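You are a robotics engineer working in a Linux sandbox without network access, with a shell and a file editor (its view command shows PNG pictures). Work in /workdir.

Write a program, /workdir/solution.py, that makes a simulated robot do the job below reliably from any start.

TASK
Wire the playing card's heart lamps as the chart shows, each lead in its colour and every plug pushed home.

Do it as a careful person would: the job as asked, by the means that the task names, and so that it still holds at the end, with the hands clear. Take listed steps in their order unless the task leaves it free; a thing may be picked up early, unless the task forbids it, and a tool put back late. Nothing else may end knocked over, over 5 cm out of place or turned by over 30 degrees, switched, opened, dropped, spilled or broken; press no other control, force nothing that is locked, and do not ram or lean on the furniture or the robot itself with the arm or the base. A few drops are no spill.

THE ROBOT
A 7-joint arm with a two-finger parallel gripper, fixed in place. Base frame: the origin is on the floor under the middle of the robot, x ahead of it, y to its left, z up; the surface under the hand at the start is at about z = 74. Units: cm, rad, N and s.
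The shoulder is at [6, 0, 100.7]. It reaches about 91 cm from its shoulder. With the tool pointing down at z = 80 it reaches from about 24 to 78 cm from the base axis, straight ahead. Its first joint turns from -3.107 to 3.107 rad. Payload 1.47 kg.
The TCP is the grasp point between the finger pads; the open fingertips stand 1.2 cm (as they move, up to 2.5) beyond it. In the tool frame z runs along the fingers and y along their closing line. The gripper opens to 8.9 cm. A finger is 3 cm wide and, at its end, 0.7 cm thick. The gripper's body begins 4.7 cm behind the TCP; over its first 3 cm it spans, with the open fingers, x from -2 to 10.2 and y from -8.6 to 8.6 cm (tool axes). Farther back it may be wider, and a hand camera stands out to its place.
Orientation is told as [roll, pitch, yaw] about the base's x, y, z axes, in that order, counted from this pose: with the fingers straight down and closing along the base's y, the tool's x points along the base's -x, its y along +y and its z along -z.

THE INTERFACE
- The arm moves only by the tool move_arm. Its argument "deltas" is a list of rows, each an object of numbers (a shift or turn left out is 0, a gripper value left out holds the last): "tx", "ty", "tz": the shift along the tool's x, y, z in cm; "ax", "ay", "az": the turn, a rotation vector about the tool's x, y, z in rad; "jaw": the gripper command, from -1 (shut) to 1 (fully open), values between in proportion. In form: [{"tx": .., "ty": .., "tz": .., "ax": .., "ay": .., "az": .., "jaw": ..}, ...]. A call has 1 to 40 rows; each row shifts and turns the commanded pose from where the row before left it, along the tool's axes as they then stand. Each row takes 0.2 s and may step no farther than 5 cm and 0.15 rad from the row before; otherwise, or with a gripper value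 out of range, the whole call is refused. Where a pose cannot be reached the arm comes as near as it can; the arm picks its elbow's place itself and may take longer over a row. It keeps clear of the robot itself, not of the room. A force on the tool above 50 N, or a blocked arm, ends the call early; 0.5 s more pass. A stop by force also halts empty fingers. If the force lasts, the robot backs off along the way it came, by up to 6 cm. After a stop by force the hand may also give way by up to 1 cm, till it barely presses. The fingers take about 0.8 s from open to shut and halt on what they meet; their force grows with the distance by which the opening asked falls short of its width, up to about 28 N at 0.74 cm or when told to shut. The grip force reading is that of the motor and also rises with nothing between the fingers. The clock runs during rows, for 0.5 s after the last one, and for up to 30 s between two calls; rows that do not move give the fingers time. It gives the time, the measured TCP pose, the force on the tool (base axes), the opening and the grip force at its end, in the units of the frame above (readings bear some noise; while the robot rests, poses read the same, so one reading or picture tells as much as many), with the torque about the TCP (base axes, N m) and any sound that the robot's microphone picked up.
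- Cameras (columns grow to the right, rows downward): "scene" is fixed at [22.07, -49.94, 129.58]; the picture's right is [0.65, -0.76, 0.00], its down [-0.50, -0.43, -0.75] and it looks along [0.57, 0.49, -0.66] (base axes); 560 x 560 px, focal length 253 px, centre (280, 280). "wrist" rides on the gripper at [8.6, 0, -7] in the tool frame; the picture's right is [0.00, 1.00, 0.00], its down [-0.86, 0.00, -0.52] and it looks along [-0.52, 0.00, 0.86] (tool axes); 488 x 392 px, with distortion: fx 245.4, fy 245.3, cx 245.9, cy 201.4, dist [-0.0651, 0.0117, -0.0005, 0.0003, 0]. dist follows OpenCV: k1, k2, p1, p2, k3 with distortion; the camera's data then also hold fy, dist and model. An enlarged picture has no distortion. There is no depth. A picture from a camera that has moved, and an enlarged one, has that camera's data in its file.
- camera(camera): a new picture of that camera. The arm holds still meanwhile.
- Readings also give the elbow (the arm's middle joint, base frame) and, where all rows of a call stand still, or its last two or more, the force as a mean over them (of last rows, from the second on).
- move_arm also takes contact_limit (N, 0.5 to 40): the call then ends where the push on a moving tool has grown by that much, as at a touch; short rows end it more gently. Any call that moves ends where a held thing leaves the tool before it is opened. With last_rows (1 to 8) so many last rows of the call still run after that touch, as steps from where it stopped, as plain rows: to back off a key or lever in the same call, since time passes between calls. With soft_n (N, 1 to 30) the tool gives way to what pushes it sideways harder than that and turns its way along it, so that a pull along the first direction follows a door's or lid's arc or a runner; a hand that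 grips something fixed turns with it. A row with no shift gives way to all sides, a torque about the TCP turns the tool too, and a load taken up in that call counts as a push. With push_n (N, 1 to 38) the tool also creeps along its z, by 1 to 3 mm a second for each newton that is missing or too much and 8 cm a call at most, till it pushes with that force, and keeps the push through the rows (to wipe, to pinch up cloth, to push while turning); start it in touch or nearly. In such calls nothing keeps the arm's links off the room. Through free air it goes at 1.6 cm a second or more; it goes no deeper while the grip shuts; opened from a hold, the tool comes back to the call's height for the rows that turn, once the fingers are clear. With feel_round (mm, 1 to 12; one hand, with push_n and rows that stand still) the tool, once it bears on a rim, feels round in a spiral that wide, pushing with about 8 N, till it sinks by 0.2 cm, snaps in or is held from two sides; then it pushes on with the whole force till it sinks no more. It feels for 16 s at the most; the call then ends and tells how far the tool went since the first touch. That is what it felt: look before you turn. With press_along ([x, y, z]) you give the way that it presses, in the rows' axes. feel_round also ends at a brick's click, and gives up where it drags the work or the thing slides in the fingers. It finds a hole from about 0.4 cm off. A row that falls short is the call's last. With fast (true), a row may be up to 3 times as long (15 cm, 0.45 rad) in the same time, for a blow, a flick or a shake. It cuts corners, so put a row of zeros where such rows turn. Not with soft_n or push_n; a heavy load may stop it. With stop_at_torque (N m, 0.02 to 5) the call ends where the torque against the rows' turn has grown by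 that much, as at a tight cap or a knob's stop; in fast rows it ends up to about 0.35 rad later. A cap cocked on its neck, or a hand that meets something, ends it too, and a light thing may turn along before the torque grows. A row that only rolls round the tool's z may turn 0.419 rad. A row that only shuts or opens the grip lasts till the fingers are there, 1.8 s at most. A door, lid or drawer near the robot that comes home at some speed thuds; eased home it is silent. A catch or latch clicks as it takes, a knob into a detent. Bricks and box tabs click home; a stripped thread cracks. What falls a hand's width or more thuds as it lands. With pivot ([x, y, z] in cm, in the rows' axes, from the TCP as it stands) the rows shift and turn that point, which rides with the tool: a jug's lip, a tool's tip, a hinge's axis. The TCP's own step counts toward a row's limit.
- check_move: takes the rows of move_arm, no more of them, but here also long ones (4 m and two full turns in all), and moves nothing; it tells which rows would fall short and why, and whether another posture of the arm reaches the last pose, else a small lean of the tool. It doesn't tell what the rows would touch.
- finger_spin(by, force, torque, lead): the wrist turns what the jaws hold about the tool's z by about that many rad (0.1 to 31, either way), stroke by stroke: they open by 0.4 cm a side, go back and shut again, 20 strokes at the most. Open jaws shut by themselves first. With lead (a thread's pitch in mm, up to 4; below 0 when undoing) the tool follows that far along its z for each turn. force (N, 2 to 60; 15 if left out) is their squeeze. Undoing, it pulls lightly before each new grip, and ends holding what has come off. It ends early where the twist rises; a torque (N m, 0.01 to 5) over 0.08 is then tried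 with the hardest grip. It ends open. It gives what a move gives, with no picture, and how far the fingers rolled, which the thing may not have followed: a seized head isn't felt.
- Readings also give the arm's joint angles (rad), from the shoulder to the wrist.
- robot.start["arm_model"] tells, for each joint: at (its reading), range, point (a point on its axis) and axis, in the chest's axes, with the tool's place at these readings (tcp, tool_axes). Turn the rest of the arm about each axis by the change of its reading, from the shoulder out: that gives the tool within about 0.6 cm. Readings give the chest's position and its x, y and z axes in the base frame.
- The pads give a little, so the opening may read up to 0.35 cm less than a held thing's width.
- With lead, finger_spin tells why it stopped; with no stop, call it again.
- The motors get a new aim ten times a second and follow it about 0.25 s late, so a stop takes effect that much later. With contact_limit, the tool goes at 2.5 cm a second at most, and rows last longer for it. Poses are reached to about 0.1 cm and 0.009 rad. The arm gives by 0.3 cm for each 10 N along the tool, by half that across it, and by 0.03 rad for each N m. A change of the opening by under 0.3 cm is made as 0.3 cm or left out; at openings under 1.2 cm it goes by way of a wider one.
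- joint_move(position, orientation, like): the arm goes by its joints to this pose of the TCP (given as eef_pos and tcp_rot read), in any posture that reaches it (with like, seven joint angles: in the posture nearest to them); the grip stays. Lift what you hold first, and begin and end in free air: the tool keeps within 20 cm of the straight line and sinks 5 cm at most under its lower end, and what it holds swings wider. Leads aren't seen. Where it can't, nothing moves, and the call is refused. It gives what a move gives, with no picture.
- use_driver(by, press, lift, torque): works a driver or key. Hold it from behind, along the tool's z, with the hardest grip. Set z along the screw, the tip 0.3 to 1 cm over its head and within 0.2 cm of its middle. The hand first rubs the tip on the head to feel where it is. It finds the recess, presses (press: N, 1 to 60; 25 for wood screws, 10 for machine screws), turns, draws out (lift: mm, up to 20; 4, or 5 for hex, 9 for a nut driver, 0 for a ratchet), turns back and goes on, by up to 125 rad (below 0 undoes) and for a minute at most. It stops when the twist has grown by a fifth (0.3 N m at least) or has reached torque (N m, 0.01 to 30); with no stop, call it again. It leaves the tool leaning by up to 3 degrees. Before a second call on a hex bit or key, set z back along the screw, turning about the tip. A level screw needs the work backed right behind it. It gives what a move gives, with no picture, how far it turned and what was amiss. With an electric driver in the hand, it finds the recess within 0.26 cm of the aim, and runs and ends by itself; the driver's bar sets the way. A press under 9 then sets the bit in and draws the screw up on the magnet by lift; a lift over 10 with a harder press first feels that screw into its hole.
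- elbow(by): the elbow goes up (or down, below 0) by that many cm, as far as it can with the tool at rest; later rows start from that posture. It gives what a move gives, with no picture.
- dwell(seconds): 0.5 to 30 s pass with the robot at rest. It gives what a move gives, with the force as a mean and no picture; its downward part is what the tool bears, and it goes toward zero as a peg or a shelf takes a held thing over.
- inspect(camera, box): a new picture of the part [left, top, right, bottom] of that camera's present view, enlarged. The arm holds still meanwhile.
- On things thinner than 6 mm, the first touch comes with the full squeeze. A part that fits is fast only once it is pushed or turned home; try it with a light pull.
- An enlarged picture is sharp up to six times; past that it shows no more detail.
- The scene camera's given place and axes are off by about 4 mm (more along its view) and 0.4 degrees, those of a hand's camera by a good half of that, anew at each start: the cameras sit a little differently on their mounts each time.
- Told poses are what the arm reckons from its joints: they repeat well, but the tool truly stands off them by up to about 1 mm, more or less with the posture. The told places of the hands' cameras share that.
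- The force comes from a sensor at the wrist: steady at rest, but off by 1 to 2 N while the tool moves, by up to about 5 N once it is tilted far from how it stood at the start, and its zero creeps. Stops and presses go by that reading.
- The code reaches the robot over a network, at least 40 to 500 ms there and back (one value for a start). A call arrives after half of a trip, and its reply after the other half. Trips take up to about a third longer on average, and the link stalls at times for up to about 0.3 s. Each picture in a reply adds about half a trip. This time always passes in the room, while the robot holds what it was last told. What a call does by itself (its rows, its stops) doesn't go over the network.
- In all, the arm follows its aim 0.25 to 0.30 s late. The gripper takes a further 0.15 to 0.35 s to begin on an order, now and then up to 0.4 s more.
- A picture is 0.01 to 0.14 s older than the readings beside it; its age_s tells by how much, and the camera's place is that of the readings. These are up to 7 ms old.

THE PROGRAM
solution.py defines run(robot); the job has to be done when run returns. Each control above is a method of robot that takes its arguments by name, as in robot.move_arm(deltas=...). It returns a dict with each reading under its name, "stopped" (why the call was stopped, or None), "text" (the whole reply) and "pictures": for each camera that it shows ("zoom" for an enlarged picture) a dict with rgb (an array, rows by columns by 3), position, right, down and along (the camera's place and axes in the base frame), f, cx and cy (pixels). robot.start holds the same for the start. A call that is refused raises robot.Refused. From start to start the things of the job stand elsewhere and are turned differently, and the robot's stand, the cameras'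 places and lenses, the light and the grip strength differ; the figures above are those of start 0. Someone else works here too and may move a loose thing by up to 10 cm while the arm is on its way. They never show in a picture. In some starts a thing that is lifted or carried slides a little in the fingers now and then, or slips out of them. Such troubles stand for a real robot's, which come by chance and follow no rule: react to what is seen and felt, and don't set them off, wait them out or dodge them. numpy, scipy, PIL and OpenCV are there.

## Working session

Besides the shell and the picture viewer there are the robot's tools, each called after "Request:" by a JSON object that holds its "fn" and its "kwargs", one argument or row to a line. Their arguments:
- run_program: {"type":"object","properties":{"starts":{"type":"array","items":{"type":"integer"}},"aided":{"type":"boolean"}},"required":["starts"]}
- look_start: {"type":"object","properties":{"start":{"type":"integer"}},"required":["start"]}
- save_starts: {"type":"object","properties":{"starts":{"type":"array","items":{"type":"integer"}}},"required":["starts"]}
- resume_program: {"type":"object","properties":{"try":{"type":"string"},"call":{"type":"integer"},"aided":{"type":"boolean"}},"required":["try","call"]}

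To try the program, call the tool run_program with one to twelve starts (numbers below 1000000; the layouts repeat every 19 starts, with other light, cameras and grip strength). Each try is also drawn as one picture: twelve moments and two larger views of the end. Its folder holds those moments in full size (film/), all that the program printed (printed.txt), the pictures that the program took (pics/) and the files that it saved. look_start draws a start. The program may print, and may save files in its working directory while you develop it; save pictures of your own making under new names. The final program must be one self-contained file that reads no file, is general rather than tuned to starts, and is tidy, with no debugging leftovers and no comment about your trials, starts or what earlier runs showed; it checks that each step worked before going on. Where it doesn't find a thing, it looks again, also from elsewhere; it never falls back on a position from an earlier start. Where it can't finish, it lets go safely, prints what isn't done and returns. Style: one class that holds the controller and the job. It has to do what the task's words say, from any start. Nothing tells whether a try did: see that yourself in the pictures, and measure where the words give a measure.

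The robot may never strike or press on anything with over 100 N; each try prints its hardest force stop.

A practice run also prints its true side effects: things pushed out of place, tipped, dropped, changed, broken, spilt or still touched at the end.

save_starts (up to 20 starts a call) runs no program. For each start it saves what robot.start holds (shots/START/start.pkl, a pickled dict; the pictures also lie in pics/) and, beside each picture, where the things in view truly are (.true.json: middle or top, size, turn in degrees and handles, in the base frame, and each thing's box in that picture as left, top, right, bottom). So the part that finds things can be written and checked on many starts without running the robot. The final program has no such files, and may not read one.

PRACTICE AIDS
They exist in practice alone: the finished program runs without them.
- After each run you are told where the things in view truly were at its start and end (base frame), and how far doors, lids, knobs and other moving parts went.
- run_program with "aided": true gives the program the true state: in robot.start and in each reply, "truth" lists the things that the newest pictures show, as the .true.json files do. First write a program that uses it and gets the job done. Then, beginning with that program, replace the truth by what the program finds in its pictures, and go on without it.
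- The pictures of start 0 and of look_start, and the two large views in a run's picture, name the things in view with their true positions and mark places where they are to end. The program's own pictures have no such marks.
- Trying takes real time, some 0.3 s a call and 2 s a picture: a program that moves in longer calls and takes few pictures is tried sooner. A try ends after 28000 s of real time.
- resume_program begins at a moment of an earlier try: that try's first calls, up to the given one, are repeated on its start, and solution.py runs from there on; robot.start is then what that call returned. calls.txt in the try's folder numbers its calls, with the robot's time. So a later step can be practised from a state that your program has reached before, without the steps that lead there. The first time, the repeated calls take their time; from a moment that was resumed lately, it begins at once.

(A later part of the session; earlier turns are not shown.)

```bash
cd /workdir; cat src/e_pick.py src/f_insert.py
```

```text
    # ------------------------------------------------------------------ picking up

    def body_fit(self, picture, image, centre, axis, gap):
        """How well plug bodies at rows of places fit the picture: by their sides and their front."""
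        view = self.unit(centre - picture.eye)
        side = self.unit(np.cross(axis, view))
        up = np.cross(axis, side)
        up *= -np.sign((up * view).sum(-1, keepdims=True) * (axis * view).sum(-1, keepdims=True))
        ahead = self.unit(axis - view * (axis * view).sum(-1, keepdims=True))
        centre, axis, side, up, ahead = (v[:, None] for v in (centre, axis, side, up, ahead))
        along, sign = self.grid(np.linspace(-1.25, 1.25, 9), [-1, 1]).T[:, :, None]
        flanks = centre + along * axis + sign * side * self.RADIUS
        angle = np.linspace(-1, 1, 9)[:, None]
        rim = (centre + axis * self.BODY / 2
               + 0.97 * self.RADIUS * (np.sin(angle) * side + np.cos(angle) * up))
        outward = self.unit(np.cos(angle) * ahead + 0.5 * np.sin(angle) * side)
        return (self.contrast(picture, image, flanks, gap * sign * side).mean(-1),
                self.contrast(picture, image, rim, gap * outward).mean(-1))

    def plug_score(self, pictures, plug, gap):
        """A score for rows of (x, y, z, yaw, rise) by the plug's outline in the pictures."""
        images = [self.soften(picture, self.chroma(picture, plug.colour), 0.6 * gap, plug.pos)
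                  for picture in pictures]

        def score(poses):
            axis = self.heading(poses[:, 3], poses[:, 4])
            fits = [self.body_fit(picture, image, poses[:, :3], axis, gap)
                    for picture, image in zip(pictures, images)]
            return np.mean([0.6 * sides + 0.4 * front for sides, front in fits], 0)
        return score

    def fit_plug(self, pictures, plug):
        """The plug's pose in the room from two close pictures, and how well it fits."""
        slack = np.arange(-1.2, 1.21, 0.2)
        trials = self.grid(slack, slack, [0.6, 1.2, 2, 3, 4.2], [-0.15, 0, 0.15], [0])
        centres = self.on_level(self.map.eye, plug.pos, self.table + trials[:, 2])
        poses = np.c_[centres[:, :2] + trials[:, :2], centres[:, 2], plug.yaw + trials[:, 3],
                      trials[:, 4]]
        coarse, fine = (self.plug_score(pictures, plug, gap) for gap in (0.25, 0.09))
        pose = poses[(coarse(poses) - 0.03 * np.hypot(trials[:, 0], trials[:, 1])).argmax()]
        pose, _ = self.polish(coarse, pose, [0.1, 0.1, 0.3, 0.05, 0.15])
        return self.polish(fine, pose, [0.05, 0.05, 0.1, 0.02, 0.05])

    def grasp_pose(self, centre, yaw, roll=0.0):
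        """The tool's pose for a plug there, with the fingertips level with its underside."""
        rot = self.attitude(yaw, 0.0, roll)
        return centre - rot @ [-self.AHEAD, 0, self.FINGER - self.RADIUS], rot

    def locate(self, plug, near):
        """Look at a plug from two places above it; tells whether it lies flat."""
        pos, rot = self.grasp_pose(plug.pos, plug.yaw)
        inward = -np.sign(rot[:, 1] @ (pos - self.shoulder)) * rot[:, 1]
        views = [(pos + 11 * self.UP + aside * inward, rot, winding)
                 for winding in (near, 0.0) for aside in (8, -8)]
        self.grip(2.2)
        self.swing(*next((view for view in views if self.posture(*view) is not None), views[0]))
        pictures = [self.shoot_at(plug.pos, 3.2)]
        self.swing(pos + 8 * self.UP, rot, near)
        pictures.append(self.shoot_at(plug.pos, 3.2))
        pose, fit = self.fit_plug(pictures, plug)
        if fit < 0.45:
            raise self.Failed('the plug is not where it was')
        plug.pos, plug.yaw, plug.rise = pose[:3], pose[3], pose[4]
        lying = self.table + self.RADIUS + self.CARD_TOP * (self.off_card(plug.pos) < 0)
        flat = plug.pos[2] < lying + 0.9
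        if flat:
            plug.pos, plug.rise = self.on_level(pictures[1].eye, plug.pos, lying), 0.0
        return flat

    def check_below(self, plug):
        """Look once more at the plug, from just over it, and follow a small shift."""
        score = self.plug_score([self.shoot_at(plug.pos, 3.5)], plug, 0.09)
        slack = np.arange(-0.5, 0.51, 0.05)

        def flat(shifts):
            return score(np.r_[plug.pos, plug.yaw, plug.rise] + np.pad(shifts, ((0, 0), (0, 3))))

        shifts = self.grid(slack, slack)
        shift, fit = self.polish(flat, shifts[flat(shifts).argmax()], [0.03, 0.03])
        if fit < 0.3:
            raise self.Failed('the plug is not where it was')
        plug.pos = plug.pos + np.r_[shift, 0]

    def pick(self, plug, near):
        """Take a plug by its body, from above, with its pin ahead of the fingers.

        Tells whether the grip is square enough for plugging in.
        """
        self.tried.append(plug.pos)
        flat = self.locate(plug, near)
        pos, rot = self.grasp_pose(plug.pos, plug.yaw)
        self.approach(pos + 1.7 * self.UP, rot)
        self.check_below(plug)
        pos, rot = self.grasp_pose(plug.pos, plug.yaw)
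        self.approach(pos + 1.4 * self.UP, rot)
        self.touch(-self.UP, 1.8, 1.4)
        short = self.pos[2] - pos[2]
        if short > 0.45:
            raise self.Failed('the fingers landed on something')
        self.grip(0)
        if not 0.95 < self.opening < 1.35:
            raise self.Failed('the fingers did not close on a plug')
        self.held = Item(colour=plug.colour, centre=self.rot.T @ (plug.pos - self.pos) * [1, 0, 1],
                         rise=None, tip=None, roll=0.0, end=plug)
        self.held.centre = self.find_rim(self.shoot_held())
        self.lift(6.5)
        self.check_hold()
        self.tried.pop()
        return flat and abs(short) < 0.17

    def shoot_held(self):
        return self.shoot_at(self.pos + self.rot @ (self.held.centre - [2.6, 0, 0]), 5)

    def find_rim(self, picture):
        """The held plug's middle in the tool's axes, by its front rim, if it lies level and at
        the depth at which it was taken."""
        held = self.held
        image = self.soften(picture, self.chroma(picture, held.colour), 0.03, self.pos)

        def score(shifts):
            centres = self.pos + (held.centre + np.pad(shifts, ((0, 0), (0, 1)))) @ self.rot.T
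            axes = np.tile(-self.rot[:, 0], (len(shifts), 1))
            sides, front = self.body_fit(picture, image, centres, axes, 0.05)
            return 0.2 * sides + front

        shifts = self.grid(np.arange(-1.2, 1.21, 0.04), np.arange(-0.24, 0.25, 0.04))
        shift, fit = self.polish(score, shifts[score(shifts).argmax()], [0.02, 0.02])
        if fit < 0.3:
            raise self.Failed('the plug is not seen in the fingers')
        return held.centre + np.r_[shift, 0]

    def check_hold(self):
        """Make sure that the plug still sits well in the fingers, and measure how it sits."""
        held = self.held
        if self.opening < 0.9:
            self.held = None
            raise self.Failed('the plug slipped out')
        picture = self.shoot_held()
        centre = self.find_rim(picture)
        moved, held.centre = abs(centre - held.centre).max(), centre
        if held.tip is None or moved > 0.04:
            self.find_pin(picture)
        if moved > 0.4 or centre[0] > -0.2 or abs(held.rise) > 0.2:
            raise self.Failed('the plug sits askew in the fingers')
        return picture

    # ------------------------------------------------------------------ carrying

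    def wound(self, pos, rot, start=None):
        """The last joint's angle, elbow upright, after a carry to a pose by the short turn."""
        at, axes, near = start or (self.pos, self.rot, self.joints[6])
        return (self.wrist_angle(at, axes, near) + self.bearing(pos) - self.bearing(at)
                - self.wrap(self.yaw_of(rot) - self.yaw_of(axes)))

    def carry(self, pos, rot):
        """Carry the plug through the air, stopping if its cable pulls."""
        for _ in range(3):
            start = self.pos
            if self.move(pos, rot, step=2.0, limit=5):
                self.ease_wrist()
                if np.linalg.norm(self.pos - pos) > 1 or np.trace(self.rot.T @ rot) < 2.99:
                    raise self.Failed('the carry fell short')
                return
            if self.opening < 0.9 or np.linalg.norm(self.pos - start) < 1.5:
                break
        raise self.Failed('the carry was stopped')

    def in_bounds(self, points):
        """How far points lie inside the part of the table that leads may be laid on."""
        x, y = self.to_card(points)
        return np.min([points[..., 0] - 25, self.radius(points) - 26, 54 - abs(y)], 0)

    def in_lanes(self, points):
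        """How far points lie inside the strip before the sockets that has to stay free."""
        x, y = self.to_card(points)
        return np.minimum(x + 13, self.CARD_Y + 1 - abs(y))

    def set_down(self, name, anchor):
        """Lay the held plug on bare table, turned so that it is easy to bring to a socket."""
        spots = self.grid(np.arange(28, 70), np.arange(-55, 56), [self.table + self.RADIUS])
        room = np.minimum(self.on_map(self.room(self.held.end), spots), self.off_card(spots) - 1.5)
        cost = (0.1 * np.linalg.norm(spots - self.socket(name), axis=1) - 2 * np.minimum(room, 4.5)
                + np.maximum(self.in_lanes(spots), 0) + np.maximum(self.radius(spots) - 60, 0)
                + np.maximum(3 - self.in_bounds(spots), 0) * 3)
        if anchor:
            cost += np.maximum(np.linalg.norm(spots - self.socket(anchor), axis=1) - 30, 0) * 2
        spots, side = spots[np.argsort(cost)[:12]], -np.sign(self.bearing(self.socket(name)))
        choices = [(spot, self.bearing(spot) + side * turn) for turn in (0.3, 0.1, -0.3) for spot in spots]
        for spot, yaw in choices + [(spot, self.yaw_of(self.rot)) for spot in spots]:
            pos, rot = self.grasp_pose(spot, yaw)
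            if self.feasible(pos, rot, self.wound(pos, rot), 6.5):
                self.lift(6.5)
                self.carry(pos + 6.5 * self.UP, rot)
                break
        self.let_go()

    def let_go(self):
        """Lower what the fingers hold till it rests, open them and rise.

        Over a module the fingers stay clear of its lamp or button.
        """
        drop = self.pos[2] - self.FINGER - self.table
        if drop > 2.5 and self.off_modules(self.pos) < 2.2:
            self.move(self.aimed - max(drop - 5.5, 0) * self.UP, step=0.4, limit=4)
        elif drop < 1 or self.move(self.aimed - (drop - 0.8) * self.UP, step=0.4, limit=4):
            self.touch(-self.UP, 1.2, 0.0)
        self.grip(2.2)
        self.held = None
        self.lift(11)

    # ------------------------------------------------------------------ dragging

    def finger_room(self, room, centre, yaw, width):
        """The free room round fingers set down there, open by width; negative if there is none."""
        along, across = self.heading(yaw), self.heading(yaw + np.pi / 2)
        spine = centre + np.outer(np.linspace(-1.5, 1.5, 7), along)
        half = width / 2 + 0.7
        outline = np.vstack([spine + half * across, spine - half * across])
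        edge = self.off_card(outline)
        x, y = self.to_card(outline)
        bracket = np.maximum(abs(x - 18.7) - 1.2, abs(y) - self.CARD_Y - 2.8)
        flat = max(min(edge.min(), bracket.min()), -edge.max())
        return min(self.on_map(room, spine).min() - half, flat - 0.4,
                   self.off_modules(outline).min() - 0.7)

    def plug_room(self, plug, room):
        """Like finger_room, for the grip on a plug; its own lead counts where it comes back."""
        centre = plug.pos - self.AHEAD * self.heading(plug.yaw)
        own = np.linalg.norm(plug.course[10:] - centre[:2], axis=1).min(initial=9) - 2.3
        mate = np.linalg.norm(plug.mate.pos - centre) - 2.5 if plug.mate else 9
        return min(self.finger_room(room, centre, plug.yaw, 2.0), own, mate, self.REACH - self.radius(centre))

    def failures_near(self, point):
        return sum(np.linalg.norm(point[:2] - place[:2]) < 1.5 for place in self.tried)

    def cable_pose(self, point, yaw, lean):
        """The tool's pose for a cable there, with the lowest part of the fingertips on the table."""
        rot = self.attitude(yaw, -lean)
        corner = -1.5 if lean else 0.0
        return np.r_[point[:2], self.table] - rot @ [corner, 0, self.FINGER], rot

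    def cable_grips(self, plug, room):
        """Places on a plug's cable that the fingers can take, each with its cost."""
        course, grips = plug.course, []
        cover = ndimage.maximum_filter(self.map.cover[plug.colour], 3)
        for index in range(5, len(course) - 5, 2):
            point = np.r_[course[index], self.table]
            chord = course[index + 3] - course[index - 3]
            chord *= -np.sign(chord @ (point - self.shoulder)[:2])
            yaw = np.arctan2(chord[1], chord[0])
            along, across = abs(self.heading([yaw, yaw + np.pi / 2])[:, :2] @ (course - point[:2]).T)
            own = np.maximum(along - 1.5, abs(across - 1.33) - 0.38).min() - 0.35
            free = min(self.finger_room(room, point, yaw, 1.8), own)
            cost = (12 * max(0.4 - free, 0) + 6 * self.failures_near(point)
                    + 3 * (self.off_card(point) < 0) + 40 * (self.on_map(cover, point[None])[0] < 0.4))
            for lean in np.arange(0, 0.8, 0.15):
                pos, rot = self.cable_pose(point, yaw, lean)
                if self.radius(point) < self.REACH + 24 * lean and self.feasible(pos, rot, 0, 9):
                    grips.append(Item(point=point, yaw=yaw, lean=lean, length=index / 2,
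                                      cost=cost + 8 * lean))
                    break
        return grips

    @staticmethod
    def towed(place, grip, shifts):
        """Where a thing at place ends when it is towed on a rod from grip by rows of shifts."""
        rod = place[:2] - grip[:2]
        length, way = np.linalg.norm(rod), np.arctan2(-shifts[:, 1], -shifts[:, 0])
        angle = np.arctan2(rod[1], rod[0]) - way
        angle = way + 2 * np.arctan(np.tan(angle / 2) * np.exp(-np.linalg.norm(shifts, axis=1) / length))
        return grip + shifts + length * np.c_[np.cos(angle), np.sin(angle), 0 * angle]

    def plan_drag(self, plug, socket, hoist):
        """Where to take a plug's cable and how to shift it so that the plug comes to lie free."""
        room, mate, plans = self.room(plug), plug.mate, []
        ways = self.grid(np.arange(-np.pi, np.pi, 0.15), np.arange(6, 40, 2))
        shifts = self.heading(ways[:, 0]) * ways[:, 1:]
        free = self.room() if hoist else room
        for grip in self.cable_grips(plug, room):
            goal, rest = grip.point + shifts, self.CABLE - grip.length
            cost = (grip.cost + 0.06 * ways[:, 1] + 3 * np.maximum(-self.in_bounds(goal), 0)
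                    + np.maximum(self.in_lanes(goal), 0) + np.maximum(self.radius(goal) - 62, 0))
            if mate and mate.socket:
                taut = np.linalg.norm(goal - self.socket(mate.socket), axis=1) - rest
                cost += 3 * np.maximum(taut, 0) + 0.15 * grip.length
            if hoist:
                places = [plug.pos + shifts]
                cost += 0.5 * grip.length + np.maximum(1 - self.off_card(goal), 0)
            else:
                ends = [plug, mate] if mate and not mate.socket else [plug]
                places = [self.towed(end.pos, grip.point, shifts) for end in ends]
                pull = np.mean([self.unit(grip.point - end.pos) for end in ends], 0)
                cost += 5 * (1 - shifts @ pull / ways[:, 1])
                cost += 0.1 * abs(grip.length - rest) * (len(ends) - 1)
                for share in (0.25, 0.5, 0.75, 1):
                    cost += np.maximum(1 - self.off_card(grip.point + share * shifts), 0) / 2
            cost += np.mean([self.lying_cost(place, goal, free, socket) for place in places], 0)
            plans.append((cost.min(), grip, shifts[cost.argmin()]))
        if not plans:
            raise self.Failed('the lead is out of reach')
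        return min(plans, key=lambda plan: plan[0])[1:]

    def lying_cost(self, places, grips, room, socket):
        """How unfit rows of places are for a plug whose cable runs there from grips."""
        free = np.minimum(self.on_map(room, places), self.off_card(places) - 1)
        legs = np.array([self.on_map(room, grips + share * (places - grips))
                         for share in (0, 0.25, 0.5, 0.75)])
        return (2.5 * np.maximum(4 - free, 0) + 1.5 * np.maximum(self.radius(places) - 64, 0)
                + np.maximum(self.in_lanes(places), 0) + 3 * np.maximum(1 - self.in_bounds(places), 0)
                + 0.4 * np.maximum(2 - legs, 0).sum(0)
                + 0.04 * np.linalg.norm(places - self.socket(socket), axis=1))

    def find_cable(self, picture, grip, colour):
        """The cable's place and heading near a planned grip, from a close picture."""
        image = self.soften(picture, self.chroma(picture, colour), 0.08, grip.point)
        trials = self.grid(np.arange(-1.2, 1.21, 0.05), np.arange(-0.3, 0.31, 0.05))
        centres = (grip.point + 0.2 * self.UP + trials[:, :1] * self.heading(grip.yaw + np.pi / 2))
        yaws = grip.yaw + trials[:, 1]
        spine = centres[:, None] + np.linspace(-1, 1, 9)[:, None] * self.heading(yaws)[:, None]
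        across = 0.3 * self.heading(yaws + np.pi / 2)[:, None]
        fit = sum(self.contrast(picture, image, spine + way, way).mean(-1) for way in (across, -across)) / 2
        best = (fit - 0.1 * abs(trials[:, 0])).argmax()
        if fit[best] < 0.5:
            raise self.Failed('the cable is not where it was')
        grip.point, grip.yaw = centres[best] - 0.2 * self.UP, yaws[best]

    def take_cable(self, grip, colour):
        """Close the fingers on a cable, looking twice on the way down."""
        self.tried.append(grip.point)
        self.grip(1.9)
        pos, rot = self.cable_pose(grip.point, grip.yaw, grip.lean)
        self.swing(pos + 9 * self.UP, rot)
        for height in (1.5, 1.1):
            self.find_cable(self.shoot_at(grip.point, 3), grip, colour)
            pos, rot = self.cable_pose(grip.point, grip.yaw, grip.lean)
            self.approach(pos + height * self.UP, rot)
        self.touch(-self.UP, 1.6, 1.1)
        self.grip(0)
        if not 0.1 < self.opening < 0.6:
            raise self.Failed('the fingers did not close on a cable')

    def drag(self, plug, socket, hoist):
        """Tow a lead by its cable till its plug lies free and within reach.

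        A hoisted plug leaves the table on the way, so that other leads slide off it.
        """
        grip, shift = self.plan_drag(plug, socket, hoist)
        self.take_cable(grip, plug.colour)
        if hoist:
            height = min(grip.length + 8, 22)
            if plug.mate and plug.mate.socket:
                span = np.linalg.norm([grip.point, plug.pos + shift] - self.socket(plug.mate.socket), axis=1)
                height = min(height, max((self.CABLE - grip.length) ** 2 - span.max() ** 2, 64) ** 0.5)
            trail = 0.8 * (plug.pos - grip.point) * [1, 1, 0]
            path = [height * self.UP, height * self.UP + shift + trail, 1.6 * self.UP + shift]
        else:
            passed = grip.point + np.outer(np.linspace(0, 1, 12), shift)
            height = 5.5 if self.off_modules(passed).min() < 2.5 else 1.6
            path = [height * self.UP, height * self.UP + shift]
        start = self.aimed
        if all(self.move(start + point, step=1.5, limit=6) for point in path) and self.opening > 0.1:
            self.tried.pop()
        self.let_go()

    # ------------------------------------------------------------------ plugging in

    def find_pin(self, picture):
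        """Measure how the held plug rises and where the round end of its pin is."""
        held = self.held
        grey = self.soften(picture, np.log(picture.rgb.mean(-1) + 10), 0.012, self.pos)
        radius, length = self.PIN_RADIUS[held.colour], self.PIN[held.colour]
        top = held.centre + [-self.BODY / 2, 0, -self.RADIUS]
        angle = np.r_[[-1] * 4, np.linspace(-1, 1, 15), [1] * 4][:, None] * np.pi / 2
        back = np.r_[0.4:0:-0.1, [0] * 15, 0.1:0.45:0.1][:, None] * (length - 0.6)

        def axes(values):
            return np.c_[-np.cos(values[:, 0]), values[:, 1], -np.sin(values[:, 0])]

        def balls(values):
            down = np.c_[-np.sin(values[:, 0]), 0 * values[:, 1], np.cos(values[:, 0])]
            return top + self.RADIUS * down + (length - radius) * axes(values)

        def score(values):
            ball, side = self.pos + balls(values) @ self.rot.T, self.rot[:, 1]
            ahead = self.unit(np.cross(ball - picture.eye, side))
            ahead *= -np.sign(ahead @ self.rot[:, 0])[:, None]
            outward = np.cos(angle) * ahead[:, None] + np.sin(angle) * side
            outline = ball[:, None] + radius * outward - back * (axes(values) @ self.rot.T)[:, None]
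            steps = self.contrast(picture, grey, outline, 0.025 * outward)
            return np.tanh(np.maximum(-steps, 0.6 * steps) / 0.25).mean(-1)

        trials = self.grid(np.arange(-0.35, 0.351, 0.01), np.arange(-0.08, 0.081, 0.01))
        values, fit = self.polish(score, trials[score(trials).argmax()], [0.01, 0.01])
        if fit < 0.62:
            values = np.array([held.rise or 0.0, 0])
        held.rise = values[0]
        held.tip = (balls(values[None]) + radius * axes(values[None]))[0]
        return fit

    def find_ring(self, picture, guess, colour):
        """The middle of a socket's ring on the upright plane through guess; None if not seen."""
        cell, left = 0.02, self.heading(self.card[2] + np.pi / 2)
        up, across = np.mgrid[-60:61, -55:56] * cell
        points = guess + up[..., None] * self.UP + across[..., None] * left
        grey = self.sample(picture, points).min(-1)
        grey = np.minimum(grey, 2.5 * np.median(grey[30:90, 35:76]) + 10)
        span = np.hypot(*np.mgrid[-23:24, -23:24]) * cell
        model = np.exp(-((span - self.RING[colour]) / 0.045) ** 2).astype(np.float32)
        mask = np.float32(abs(span - self.RING[colour]) < 0.13)
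        match = np.nan_to_num(cv2.matchTemplate(grey, model, cv2.TM_CCOEFF_NORMED, mask=mask), posinf=0)
        _, fit, _, (column, row) = cv2.minMaxLoc(match)
        return points[row + 23, column + 23] if fit > 0.4 else None

    def tip(self):
        return self.pos + self.rot @ self.held.tip

    def aim(self, tip):
        """Bring the pin's tip to a place, with the plug along the sockets and its nose a shade low."""
        rot = self.attitude(self.card[2], -self.held.rise - 0.01, self.held.roll)
        self.approach(tip - rot @ self.held.tip, rot)

    def depth(self, ring):
        """How far the pin's tip is past the face of the socket at ring."""
        return (self.tip() - ring) @ self.heading(self.card[2])

    def sight_ring(self, guess, gap):
        """Find the ring from gap cm before it, shifting a little where it is not seen."""
        forward, left = self.heading(self.card[2]), self.heading(self.card[2] + np.pi / 2)
        for back, aside in ((0, 0), (0.5, 0), (0.3, 0.4), (0.3, -0.4)):
            self.aim(guess - (gap + back) * forward + aside * left)
            ring = self.find_ring(self.shoot_held(), guess, self.held.colour)
            if ring is not None:
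                return ring
        raise self.Failed('the socket is not seen')

    def press(self, force, turns=(0.0,) * 8, **options):
        """Push the plug along the socket, while pitching it about its pin by rows of turns."""
        way = self.rot.T @ self.heading(self.card[2])
        if any(turns):
            options['pivot'] = (self.held.tip + [0.4, 0, 0]).tolist()
        self.note(self.robot.move_arm(deltas=[{'ay': turn} for turn in turns], push_n=force,
                                      press_along=way.tolist(), **options))
        self.aimed = self.pos
        if self.opening < 0.9:
            raise self.Failed('the plug slipped out')

    def release(self):
        """Take the push off a seated plug, open the fingers and rise."""
        self.move(self.pos - 0.17 * self.heading(self.card[2]))
        self.held = None
        self.grip(2.2)
        self.lift(11)

    def push_home(self, ring, groping):
        """Push the pin into the socket at ring; tells whether it snapped home at its full depth."""
        forward, length = self.heading(self.card[2]), self.PIN[self.held.colour]
        rock = np.array([0.02] * 4 + [-0.04] * 2)
        self.snapped = False
        self.aim(ring - 0.3 * forward + 0.05 * self.UP)
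        self.move(self.aimed + 0.9 * forward, step=0.1, limit=6)
        if groping and self.depth(ring) < 0.3:
            self.press(20, (0.0,) * 3, feel_round=3)
        self.press(18)
        for force, turns in ((19, rock), (19, -rock), (25, 0 * rock)):
            if not self.snapped and 0.3 < self.depth(ring) < length + 0.3:
                self.press(force, turns.tolist())
        if self.snapped:
            self.press(18, (0.0,) * 3)
        return self.snapped and self.depth(ring) > length - 0.3

    def find_socket(self, name):
        """Come down before a socket, feel its face and find the middle of its ring."""
        forward, held, ring = self.heading(self.card[2]), self.held, self.socket(name)
        self.aim(ring - 2.3 * forward)
        seen = self.find_ring(self.check_hold(), ring, held.colour)
        ring = self.sight_ring(ring, 1.5) if seen is None else seen
        self.aim(ring - 0.7 * forward + 0.7 * self.UP)
        if not self.touch(forward, 1.5):
            raise self.Failed('the socket was not felt')
        return self.sight_ring(ring + self.depth(ring) * (forward - 0.8 * self.UP), 1.1)

    def insert(self, name):
        """Plug the held plug into a socket and let go."""
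        for attempt in range(4):
            ring = self.find_socket(name)
            if self.push_home(ring, attempt > 0):
                self.seated[name], self.felt[name] = self.held.colour, ring
                self.release()
                return
            self.move(self.pos - (self.depth(ring) + 0.6) * self.heading(self.card[2]), step=0.15)
        raise self.Failed('the plug did not go in')

    def stand_out(self, name):
        """How far the plug in a socket is seen to stand out from home; None if none is there."""
        forward, left = self.heading(self.card[2] + np.array([0, np.pi / 2]))
        plug = Item(colour=self.seated[name], pos=self.felt[name] - forward * self.BODY / 2)
        shifts = self.grid(np.arange(-0.2, 1.3, 0.05), np.arange(-0.3, 0.31, 0.05))
        poses = np.c_[plug.pos + shifts @ [-forward, left], np.tile([self.card[2], 0], (len(shifts), 1))]
        rot, seen = self.attitude(np.pi, -0.5), []
        for aside in (0, 6, -6):
            self.swing(plug.pos + 23 * self.UP - 2 * forward + aside * left - rot @ self.EYE, rot)
            fits = self.plug_score([self.shoot_at(plug.pos, 4)], plug, 0.09)(poses)
            if fits.max() > 0.2:
                home = fits[shifts[:, 0] < 0.28].max()
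                seen.append(shifts[fits.argmax(), 0] if fits.max() > home + 0.08 else 0.0)
                if not seen[-1]:
                    break
        return min(seen, default=None)

    def reseat(self, name, gap):
        """Take hold of a plug that stands out of its socket and push it home again."""
        centre = self.felt[name] - (self.BODY / 2 + gap) * self.heading(self.card[2])
        pos, rot = self.grasp_pose(centre, self.card[2])
        self.grip(2.2)
        self.swing(pos + 9 * self.UP, rot)
        self.approach(pos, rot)
        self.grip(0)
        self.press(22)
        self.release()
```

```bash
cd /workdir; cat src/g_job.py; cat dev.py; cat build.sh; cat x3.py
```

```text
    # ------------------------------------------------------------------ the job

    def entry(self, name, start=None):
        """How to come before a socket with a plug: the tool's pose, its roll and its winding.

        The hand rolls about the plug where the wrist alone would not turn far enough.
        """
        centre = self.socket(name) - 5.1 * self.heading(self.card[2])
        wound = self.wound(*self.grasp_pose(centre, self.card[2]), start)
        roll = np.sign(wound) * np.clip((abs(wound) - 3.25) / 1.5, 0, 0.24)
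        return *self.grasp_pose(centre, self.card[2], roll), roll, wound

    def route(self, plug, name):
        """How to wind the wrist for taking a plug, and whether it then gets to the socket."""
        pos, rot = self.grasp_pose(plug.pos, plug.yaw)
        natural = self.wrist_angle(pos, rot)
        routes = []
        for near in (natural, natural - 2 * np.pi * np.sign(natural)):
            goal, level, _, wound = self.entry(name, (pos, rot, near))
            if (self.feasible(pos, rot, near, 8) and self.feasible(goal, level, wound, 5.2)
                    and self.feasible(goal + 3.7 * self.heading(self.card[2]), level, wound, 0)):
                routes.append((max(abs(near) + 0.1, abs(wound)), near))
        return (min(routes)[1], True) if routes else (natural, False)

    def trouble(self, plug, name):
        """How hard it is to bring a loose lead to a socket by this one of its plugs."""
        room = self.room(plug)
        cost = (3 * (self.plug_room(plug, room) < 0) + self.failures_near(plug.pos)
                + 8 * (self.on_map(room, plug.course) < 0.6).mean())
        if not plug.mate:
            return cost + 20
        aside = self.socket(name)[1] - (plug.pos[1] + plug.mate.pos[1]) / 2
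        headings = np.unwrap(np.arctan2(*np.diff(plug.course, axis=0).T[::-1]))
        crossing = (headings[-1] - headings[0]) * aside < 0
        return cost + 2 * (self.plug_room(plug.mate, room) < 0) + 0.05 * abs(aside) + 0.8 * crossing

    def choose(self, colour, name, anchor, guess):
        """The plug on the map to take next, or None; with guess, one that is less plain to see."""
        ends = self.find_leads(colour, anchor)
        loose = [end for end in ends if not end.socket]
        if not anchor:
            return min((end for end in loose if end.mate or guess),
                       key=lambda end: self.trouble(end, name), default=None)
        seated = ends[-1]
        single = [end for end in loose if not end.mate
                  and np.linalg.norm(end.pos - seated.pos) < self.CABLE + 8]
        if not seated.mate and len(single) == 1:
            seated.mate, single[0].mate, single[0].margin = single[0], seated, 5.0
        return seated.mate or (self.hidden_end(seated) if guess else None)

    def hidden_end(self, seated):
        """A stand-in for a plug that is not seen: where its cable would end if it ran straight on."""
        course = seated.course
        way = self.unit(course[-1] - course[-2])
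        course = np.vstack([course, course[-1] + np.outer(np.arange(1, 81 - len(course)) / 2, way)])
        return Item(colour=seated.colour, pos=np.r_[course[-1], self.table], score=0.0, margin=0.0,
                    yaw=np.arctan2(way[1], way[0]), socket=None, mate=seated, course=course[::-1])

    def search(self, colour, name, anchor, side):
        """Look for the plug to take next: from over the line y = side, then from elsewhere."""
        middle = self.card[1]
        views = (side, middle - 30 * np.sign(side - middle), middle, side + 8 * np.sign(middle - side))
        for count, y in enumerate(views + (-side,)):
            self.draw_map(self.overview(np.clip(y, -36, 36)))
            plug = self.choose(colour, name, anchor, count >= 3)
            if plug:
                return plug
        raise self.Failed(f'no {colour} plug was found')

    def deliver(self, name, anchor):
        """Carry the held plug to just over the way into a socket."""
        pos, rot, self.held.roll, _ = self.entry(name)
        pos[2], mate = self.pos[2], self.held.end.mate
        if not anchor and mate and np.linalg.norm(mate.pos - pos) > self.CABLE - 4:
            if self.to_card(mate.pos)[1] * self.SOCKETS[name][1] < 0:
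                self.carry(self.from_card(-16, self.SOCKETS[name][1] * 0.6, pos[2] - self.table), self.rot)
        self.carry(pos, rot)

    def connect(self, colour, name, anchor, side):
        """Put a plug into a socket: the free end of the lead in anchor, or else a new lead's.

        A plug that is hemmed in or out of reach is towed free first. One that is gripped askew,
        or may belong to another lead, is laid down in the open and looked at again. Gives the
        line y from over which to look for the lead's other end.
        """
        self.tried, drags, regrips = [], 0, 0
        for _ in range(18):
            try:
                plug = self.search(colour, name, anchor, side)
                side = (2 * plug.pos[1] + plug.mate.pos[1]) / 3 if anchor else plug.pos[1]
                room, reach = self.room(plug), self.REACH - self.radius(plug.pos)
                free = self.plug_room(plug, room) - 0.5 * max(self.failures_near(plug.pos) - 1, 0)
                if not anchor and plug.mate and drags < 2:
                    free = min(free, self.plug_room(plug.mate, room))
                if free < -0.1 * drags or reach < -1 or not plug.score:
                    drags += 1
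                    self.drag(plug, name, self.HOIST(drags) and reach > 3 and plug.score > 0)
                    continue
                near, direct = self.route(plug, name)
                square = self.pick(plug, near) and free > -0.3 or regrips > 1
                sure = not anchor or colour != 'green' or plug.margin > 8 - 2 * regrips
                if not (direct and square and sure):
                    regrips += 1
                    self.set_down(name, anchor)
                    continue
                self.deliver(name, anchor)
                self.insert(name)
                other = plug.mate.pos[1] if plug.mate else side
                return np.clip(other, self.socket(name)[1] - 22, self.socket(name)[1] + 22)
            except (self.Failed, self.robot.Refused) as failure:
                print(f'{name}: {failure}; trying again')
                self.recover(name, anchor)
        raise self.Failed(f'the {colour} lead did not go into {name}')

    HOIST = staticmethod(lambda drags: drags > 2)

    def recover(self, name, anchor):
        """Lay down whatever the fingers hold and rise clear."""
        if self.off_modules(self.pos) < 5 and self.pos[2] < self.table + 6 and self.held:
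            self.move(self.pos + 2.3 * self.rot[:, 0], step=0.3, limit=20)
        if self.held and self.opening > 0.9:
            try:
                self.set_down(name, anchor)
            except self.Failed:
                self.let_go()
        self.held = None
        self.grip(2.2)
        self.lift(11)

    def wire(self, colour, first, second):
        """Put a lead into two sockets, or finish one that is in one of them already."""
        if second in self.seated:
            first, second = second, first
        side = self.card[1] + (30 if self.SOCKETS[first][1] + self.SOCKETS[second][1] >= 0 else -30)
        if first not in self.seated:
            side = self.connect(colour, first, None, side)
        if second not in self.seated:
            self.connect(colour, second, first, side)
            print(f'{colour} lead: {first} to {second}')

    def check_plugs(self):
        """Look at every seated plug, push home one that stands out and strike off one that is gone."""
        self.lift(11)
        self.grip(0)
        for name in [name for name in self.SOCKETS if name in self.seated]:
            gap = self.stand_out(name)
            if gap:
                print(f'{name}: the plug stands out; pushing it home')
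                self.reseat(name, gap)
                gap = self.stand_out(name)
            if gap is None:
                print(f'{name}: the plug has come out')
                del self.seated[name]
            elif gap:
                print(f'not done: the plug in {name} does not go home')

    def run(self):
        """Do the whole job; says what is left undone."""
        try:
            self.find_card()
            self.calibrate()
            self.find_card()
            for _ in range(3):
                for link in self.CHART:
                    try:
                        self.wire(*link)
                    except self.Failed as failure:
                        print(failure)
                self.check_plugs()
                if len(self.seated) == len(self.SOCKETS):
                    break
            self.overview(self.card[1])
        except (self.Failed, self.robot.Refused) as failure:
            print(f'stopped: {failure}')
            self.grip(2.2)
            self.lift(11)
        for colour, first, second in self.CHART:
            if first not in self.seated or second not in self.seated:
                print(f'not done: the {colour} lead from {first} to {second}')


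def run(robot):
    CardWirer(robot).run()

# ---- development wrapper ----
import pickle,time,traceback
_plain=run
def run(robot):
    L=open('log.txt','w'); W=CardWirer; st=dict(n=0,depth=0,pics=[])
    def log(*a): L.write(' '.join(str(x) for x in a)+'\n'); L.flush()
    def fmt(v):
        if isinstance(v,np.ndarray): return '<rot %.2f %.2f>'%(W.yaw_of(v),np.arcsin(-v[2,0])) if v.shape==(3,3) else (str(np.round(v,2).tolist()) if v.size<9 else '<arr>')
        if isinstance(v,(float,np.floating)): return '%.3f'%v
        if isinstance(v,Item):
            if hasattr(v,'rgb'): return '<pic %s>'%getattr(v,'n','')
            return '{'+' '.join(k+'='+(fmt(x) if k not in('mate','end') else (fmt(x.pos) if x else 'None')) for k,x in vars(v).items() if k not in('course',))+'}'
        if isinstance(v,(list,tuple)): return '('+','.join(fmt(x) for x in v)+')'
        if callable(v): return '<f>'
        return str(v)
    def wrap(name,state=False,enter=False):
        f=getattr(W,name)
        def g(s,*a,**k):
            ind='  '*st['depth']
            if enter: log('%.0f'%s.reply['clock'],ind+'>'+name,*[fmt(x) for x in a]); st['depth']+=1
            try: r=f(s,*a,**k)
            except W.Failed as e: log('%.0f'%s.reply['clock'],ind+'!'+name,e); raise
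            finally: st['depth']-=enter
            if not enter or r is not None:
                log('%.0f'%s.reply['clock'],ind+name,*([] if enter else [fmt(x) for x in a]+[f'{x}={fmt(y)}' for x,y in k.items()]),'->',fmt(r),
                    *(['@',fmt(s.pos),'F',fmt(np.array(s.reply['force'])),'o',s.opening,'j',fmt(s.joints[[2,6]]),str(s.reply['stopped'] or '')[:50],'SNAP' if 'snap' in s.reply['text'] else '','#%d'%st['n']] if state else []))
            if name in('find_pin',): log('   held',fmt(s.held))
            return r
        setattr(W,name,g)
    for n in 'find_card calibrate connect search pick drag set_down deliver insert recover push_home let_go find_socket stand_out reseat check_plugs'.split(): wrap(n,enter=True)
    for n in 'move swing grip touch press'.split(): wrap(n,state=True)
    for n in DEV_PLAIN: wrap(n)
    sh=W.shoot
    def shoot(s,box):
        p=sh(s,box); p.n=len(st['pics']); st['pics'].append(1)
        pickle.dump(dict(f=p.f,centre=p.centre,eye=p.eye,axes=p.axes,pos=s.pos,rot=s.rot,white=s.white,table=s.table,card=s.card,seated=dict(s.seated),held=None if s.held is None else {k:v for k,v in vars(s.held).items() if k!='end'},jpg=cv2.imencode('.png',p.rgb.astype(np.uint8))[1]),PK); PK.flush()
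        return p
    PK=open('shots.pkl','wb'); W.shoot=shoot
    class Count:
        Refused=robot.Refused; start=robot.start
        def __getattr__(s,n):
            def f(**k): st['n']+=1; return getattr(robot,n)(**k)
            return f
    dm=W.draw_map
    def draw_map(s,pics): log('   map from pics',[p.n for p in pics]); return dm(s,pics)
    W.draw_map=draw_map
    t=time.time()
    try: DEV_MAIN(Count())
    finally: log('real %.0f s'%(time.time()-t))
DEV_PLAIN='match_card fit_fingers find_leads choose route fit_plug find_rim find_pin find_ring plan_drag find_cable plug_room depth locate'.split()
DEV_MAIN=_plain
#!/bin/bash
cd /workdir; cat src/*.py > core.py
if [ "$1" = final ]; then cp core.py solution.py; else cat core.py dev.py $1 > solution.py; fi
python3 -m py_compile solution.py && wc -l solution.py
CardWirer.HOIST=staticmethod(lambda drags: True)
def DEV_MAIN(robot):
    import zlib
    rng=np.random.default_rng(zlib.crc32(np.asarray(robot.start['pictures']['scene']['rgb']).tobytes()))
    names=list(CardWirer.SOCKETS); faults={names[rng.integers(12)]:0.75}
    if rng.random()<0.5: faults[names[rng.integers(12)]]=2.6
    print('faults',faults)
    w=CardWirer(robot); rel=w.release
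    def release():
        name=list(w.seated)[-1]
        second=any(name==b and a in w.seated for _,a,b in w.CHART)
        if name in faults and (faults[name]<1 or second):
            d=faults.pop(name); w.move(w.pos-d*w.heading(w.card[2]),step=0.1); print('fault',name,d,round(w.depth(w.felt[name]),2))
        rel()
    w.release=release; w.run()
```

```bash
cd /workdir; cat lg.sh; ls runs/020*; grep -n -E "^[0-9]+ >connect|^[0-9]+ +>(drag|set_down|recover|reseat|check_plugs)|!|stand_out" runs/020_start11/log.txt | cut -c1-200 | head -120
```

```text
#!/bin/bash
# lg.sh run start from to [all]
f=/workdir/runs/$1_start$2/log.txt
if [ -z "$5" ]; then flt='plug_room|find_leads|search|map from|choose| swing | grip [02]\.'; else flt='plug_room|find_leads|search|choose'; fi
awk -v a=$3 -v b=$4 '{if($1+0>0)t=$1+0} t>=a && t<=b' $f | grep -Ev "$flt" | sed -E 's/colour=//g; s/ socket=None//g; s/ score=[0-9.]+//g; s/ cost=[0-9.]+//g; s/stopped in row ([0-9]+).*  /STOP\1 /; s/step=[0-9.]+ //; s/-0\.0([],])/0\1/g; s/, /,/g; s/ +/ /g; s/([0-9]\.[0-9]{2})[0-9]/\1/g' | cut -c1-${W:-170}
runs/020_start10:
calls.txt
film
film.png
log.txt
pics
printed.txt
shots.pkl
solution.py

runs/020_start11:
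calls.txt
film
film.png
log.txt
pics
printed.txt
shots.pkl
solution.py

runs/020_start12:
calls.txt
film
film.png
log.txt
pics
printed.txt
shots.pkl
solution.py

runs/020_start13:
calls.txt
film
film.png
log.txt
pics
printed.txt
shots.pkl
solution.py

runs/020_start14:
calls.txt
film
film.png
log.txt
pics
printed.txt
shots.pkl
solution.py

runs/020_start15:
calls.txt
film
film.png
log.txt
pics
printed.txt
shots.pkl
solution.py

runs/020_start16:
calls.txt
film
film.png
log.txt
pics
printed.txt
shots.pkl
solution.py

runs/020_start17:
calls.txt
film
film.png
log.txt
pics
printed.txt
shots.pkl
solution.py

runs/020_start18:
calls.txt
film
film.png
log.txt
pics
printed.txt
shots.pkl
solution.py

runs/020_start5:
calls.txt
film
film.png
log.txt
pics
printed.txt
shots.pkl
solution.py

runs/020_start7:
calls.txt
film
film.png
log.txt
pics
printed.txt
shots.pkl
solution.py
23:37 >connect green 2 OUT None 23.029
42:43   >drag {colour=green pos=[77.2, 17.46, 74.44] yaw=-0.524 score=0.916 socket=None mate=[79.3, 21.36, 74.44] margin=1.743} 2 OUT False
79:83   >drag {colour=green pos=[54.8, 17.69, 74.44] yaw=-0.524 score=0.884 socket=None mate=[68.0, 22.59, 74.44] margin=39.763} 2 OUT True
161:188 >connect green 3 IN 2 OUT -1.171
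215:244 >connect green 3 OUT None 23.029
230:251   >drag {colour=green pos=[78.9, 31.51, 74.44] yaw=0.524 score=0.916 socket=None mate=[76.5, 35.31, 74.44] margin=39.346} 3 OUT False
307:340 >connect green 4 IN 3 OUT 26.333
361:399 >connect green 2 IN None -36.971
380:406   >drag {colour=green pos=[73.9, -49.59, 74.44] yaw=-0.314 score=0.924 socket=None mate=[72.5, -53.79, 74.44] margin=40.344} 2 IN False
461:497 >connect green 1 OUT 2 IN -41.571
515:561 >connect red battery None 23.029
574:626 >connect red controller POWER battery 19.229
628:691 >connect blue button None -36.971
643:699   >drag {colour=blue pos=[68.9, -30.92, 74.44] yaw=-0.209 score=0.892 socket=None mate=[68.9, -35.72, 74.44] margin=29.367} button False
677:740   >drag {colour=blue pos=[47.1, -38.86, 74.44] yaw=0.000 score=0.840 socket=None mate=[56.0, -30.06, 74.44] margin=25.838} button True
755:838 >connect blue controller BUTTON button -30.010
765:847   >drag {colour=blue pos=[55.1, -30.0, 74.44] yaw=-0.419 score=0.797 socket=None mate=[55.25, -10.98, 74.44] margin=33.991} controller BUTTON True
777:863   !drag the fingers did not close on a cable
778:863   >recover controller BUTTON button
790:872   >drag {colour=blue pos=[54.7, -30.58, 74.44] yaw=-0.524 score=0.876 socket=None mate=[55.25, -11.22, 74.44] margin=34.034} controller BUTTON True
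824:922     !locate the plug is not where it was
825:922   !pick the plug is not where it was
826:922   >recover controller BUTTON button
856:947   >drag {colour=blue pos=[13.15, -11.84, 74.04] score=0.000 margin=0.000 yaw=3.142 socket=None mate=[55.25, -11.64, 74.44]} controller BUTTON False
860:953     !find_cable the cable is not where it was
861:953   !drag the cable is not where it was
862:953   >recover controller BUTTON button
892:980   >drag {colour=blue pos=[13.15, -11.97, 74.04] score=0.000 margin=0.000 yaw=3.142 socket=None mate=[55.25, -11.97, 74.44]} controller BUTTON False
896:985     !find_cable the cable is not where it was
897:985   !drag the cable is not where it was
898:985   >recover controller BUTTON button
928:1012   >drag {colour=blue pos=[13.15, -11.96, 74.04] score=0.000 margin=0.000 yaw=3.142 socket=None mate=[55.25, -11.96, 74.44]} controller BUTTON False
932:1016     !find_cable the cable is not where it was
933:1016   !drag the cable is not where it was
934:1016   >recover controller BUTTON button
958:1037   >drag {colour=blue pos=[48.9, -25.14, 74.44] yaw=-1.257 score=0.932 socket=None mate=[55.26, -11.84, 74.44] margin=5.000} controller BUTTON True
1005:1102   >drag {colour=blue pos=[13.15, -11.83, 74.04] score=0.000 margin=0.000 yaw=3.142 socket=None mate=[55.25, -11.63, 74.44]} controller BUTTON False
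1009:1107     !find_cable the cable is not where it was
1010:1107   !drag the cable is not where it was
1011:1107   >recover controller BUTTON button
1041:1132   >drag {colour=blue pos=[13.15, -12.16, 74.04] score=0.000 margin=0.000 yaw=3.142 socket=None mate=[55.25, -11.96, 74.44]} controller BUTTON False
1045:1138     !find_cable the cable is not where it was
1046:1138   !drag the cable is not where it was
1047:1138   >recover controller BUTTON button
1077:1164   >drag {colour=blue pos=[13.15, -12.15, 74.04] score=0.000 margin=0.000 yaw=3.142 socket=None mate=[55.25, -11.95, 74.44]} controller BUTTON False
1081:1170     !find_cable the cable is not where it was
1082:1170   !drag the cable is not where it was
1083:1170   >recover controller BUTTON button
1113:1196   >drag {colour=blue pos=[13.15, -12.15, 74.04] score=0.000 margin=0.000 yaw=3.142 socket=None mate=[55.25, -11.95, 74.44]} controller BUTTON False
1117:1202     !find_cable the cable is not where it was
1118:1202   !drag the cable is not where it was
1119:1202   >recover controller BUTTON button
1149:1228   >drag {colour=blue pos=[13.15, -11.75, 74.04] score=0.000 margin=0.000 yaw=3.142 socket=None mate=[55.25, -11.95, 74.44]} controller BUTTON False
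1153:1233     !find_cable the cable is not where it was
1154:1233   !drag the cable is not where it was
1155:1233   >recover controller BUTTON button
1185:1259   >drag {colour=blue pos=[13.15, -11.76, 74.04] score=0.000 margin=0.000 yaw=3.142 socket=None mate=[55.25, -11.96, 74.44]} controller BUTTON False
1189:1264     !find_cable the cable is not where it was
1190:1264   !drag the cable is not where it was
1191:1264   >recover controller BUTTON button
1221:1291   >drag {colour=blue pos=[13.15, -11.96, 74.04] score=0.000 margin=0.000 yaw=3.142 socket=None mate=[55.25, -11.96, 74.44]} controller BUTTON False
1225:1295     !find_cable the cable is not where it was
1226:1295   !drag the cable is not where it was
1227:1295   >recover controller BUTTON button
1257:1322   >drag {colour=blue pos=[13.15, -11.76, 74.04] score=0.000 margin=0.000 yaw=3.142 socket=None mate=[55.25, -11.96, 74.44]} controller BUTTON False
1261:1327     !find_cable the cable is not where it was
1262:1327   !drag the cable is not where it was
1263:1327   >recover controller BUTTON button
1293:1354   >drag {colour=blue pos=[13.15, -11.76, 74.04] score=0.000 margin=0.000 yaw=3.142 socket=None mate=[55.25, -11.96, 74.44]} controller BUTTON False
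1297:1359     !find_cable the cable is not where it was
1298:1359   !drag the cable is not where it was
1299:1359   >recover controller BUTTON button
1329:1387   >drag {colour=blue pos=[13.15, -12.16, 74.04] score=0.000 margin=0.000 yaw=3.142 socket=None mate=[55.25, -11.96, 74.44]} controller BUTTON False
1333:1392     !find_cable the cable is not where it was
1334:1392   !drag the cable is not where it was
1335:1392   >recover controller BUTTON button
1365:1418   >drag {colour=blue pos=[13.15, -12.15, 74.04] score=0.000 margin=0.000 yaw=3.142 socket=None mate=[55.25, -11.95, 74.44]} controller BUTTON False
1369:1424     !find_cable the cable is not where it was
1370:1424   !drag the cable is not where it was
1371:1424   >recover controller BUTTON button
1374:1427 !connect the blue lead did not go into controller BUTTON
1375:1427 >connect green 1 IN None -36.971
1390:1433   >drag {colour=green pos=[79.3, -38.01, 74.44] yaw=-0.419 score=0.913 socket=None mate=[77.6, -42.11, 74.44] margin=39.150} 1 IN False
1467:1523 >connect green controller OUT 1 IN -40.624
1521:1588 >check_plugs
1523:1589   >stand_out 3 IN
1525:1594   stand_out -> 0.000
1526:1594   >stand_out 3 OUT
1528:1596   stand_out -> 0.000
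1529:1596   >stand_out battery
1531:1598   stand_out -> 0.000
1532:1598   >stand_out button
1536:1603   >stand_out 2 IN
1538:1604   stand_out -> 0.000
1539:1604   >stand_out 2 OUT
1541:1605   stand_out -> 0.000
1542:1605   >stand_out 4 IN
1544:1608   stand_out -> 0.000
1545:1608   >stand_out controller POWER
1547:1610   stand_out -> 0.000
1548:1610   >stand_out controller OUT
1550:1612   stand_out -> 0.000
1551:1612   >stand_out 1 IN
1553:1613   stand_out -> 0.000
1554:1613   >stand_out 1 OUT
1556:1614   stand_out -> 0.000
1557:1614 >connect blue button None -36.971
1584:1632   >drag {colour=blue pos=[51.5, -22.08, 74.44] yaw=-0.838 score=0.864 socket=None mate=[47.3, -25.58, 74.44] margin=34.520} button True
1618:1678   >drag {colour=blue pos=[36.7, -6.3, 74.44] yaw=0.524 score=0.795 socket=None mate=[46.9, -25.1, 74.44] margin=10.907} button True
1701:1778 >connect blue controller BUTTON button -24.560
1711:1787   >drag {colour=blue pos=[47.2, -24.67, 74.44] yaw=-0.942 score=0.754 socket=None mate=[55.26, -11.19, 74.44] margin=4.799} controller BUTTON True
1786:1887 >check_plugs
1788:1888   >stand_out 3 IN
1790:1893   stand_out -> 0.000
1791:1893   >stand_out 3 OUT
1793:1895   stand_out -> 0.000
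1794:1895   >stand_out battery
1796:1897   stand_out -> 0.000
1797:1897   >stand_out button
1799:1899   stand_out -> 0.000
```

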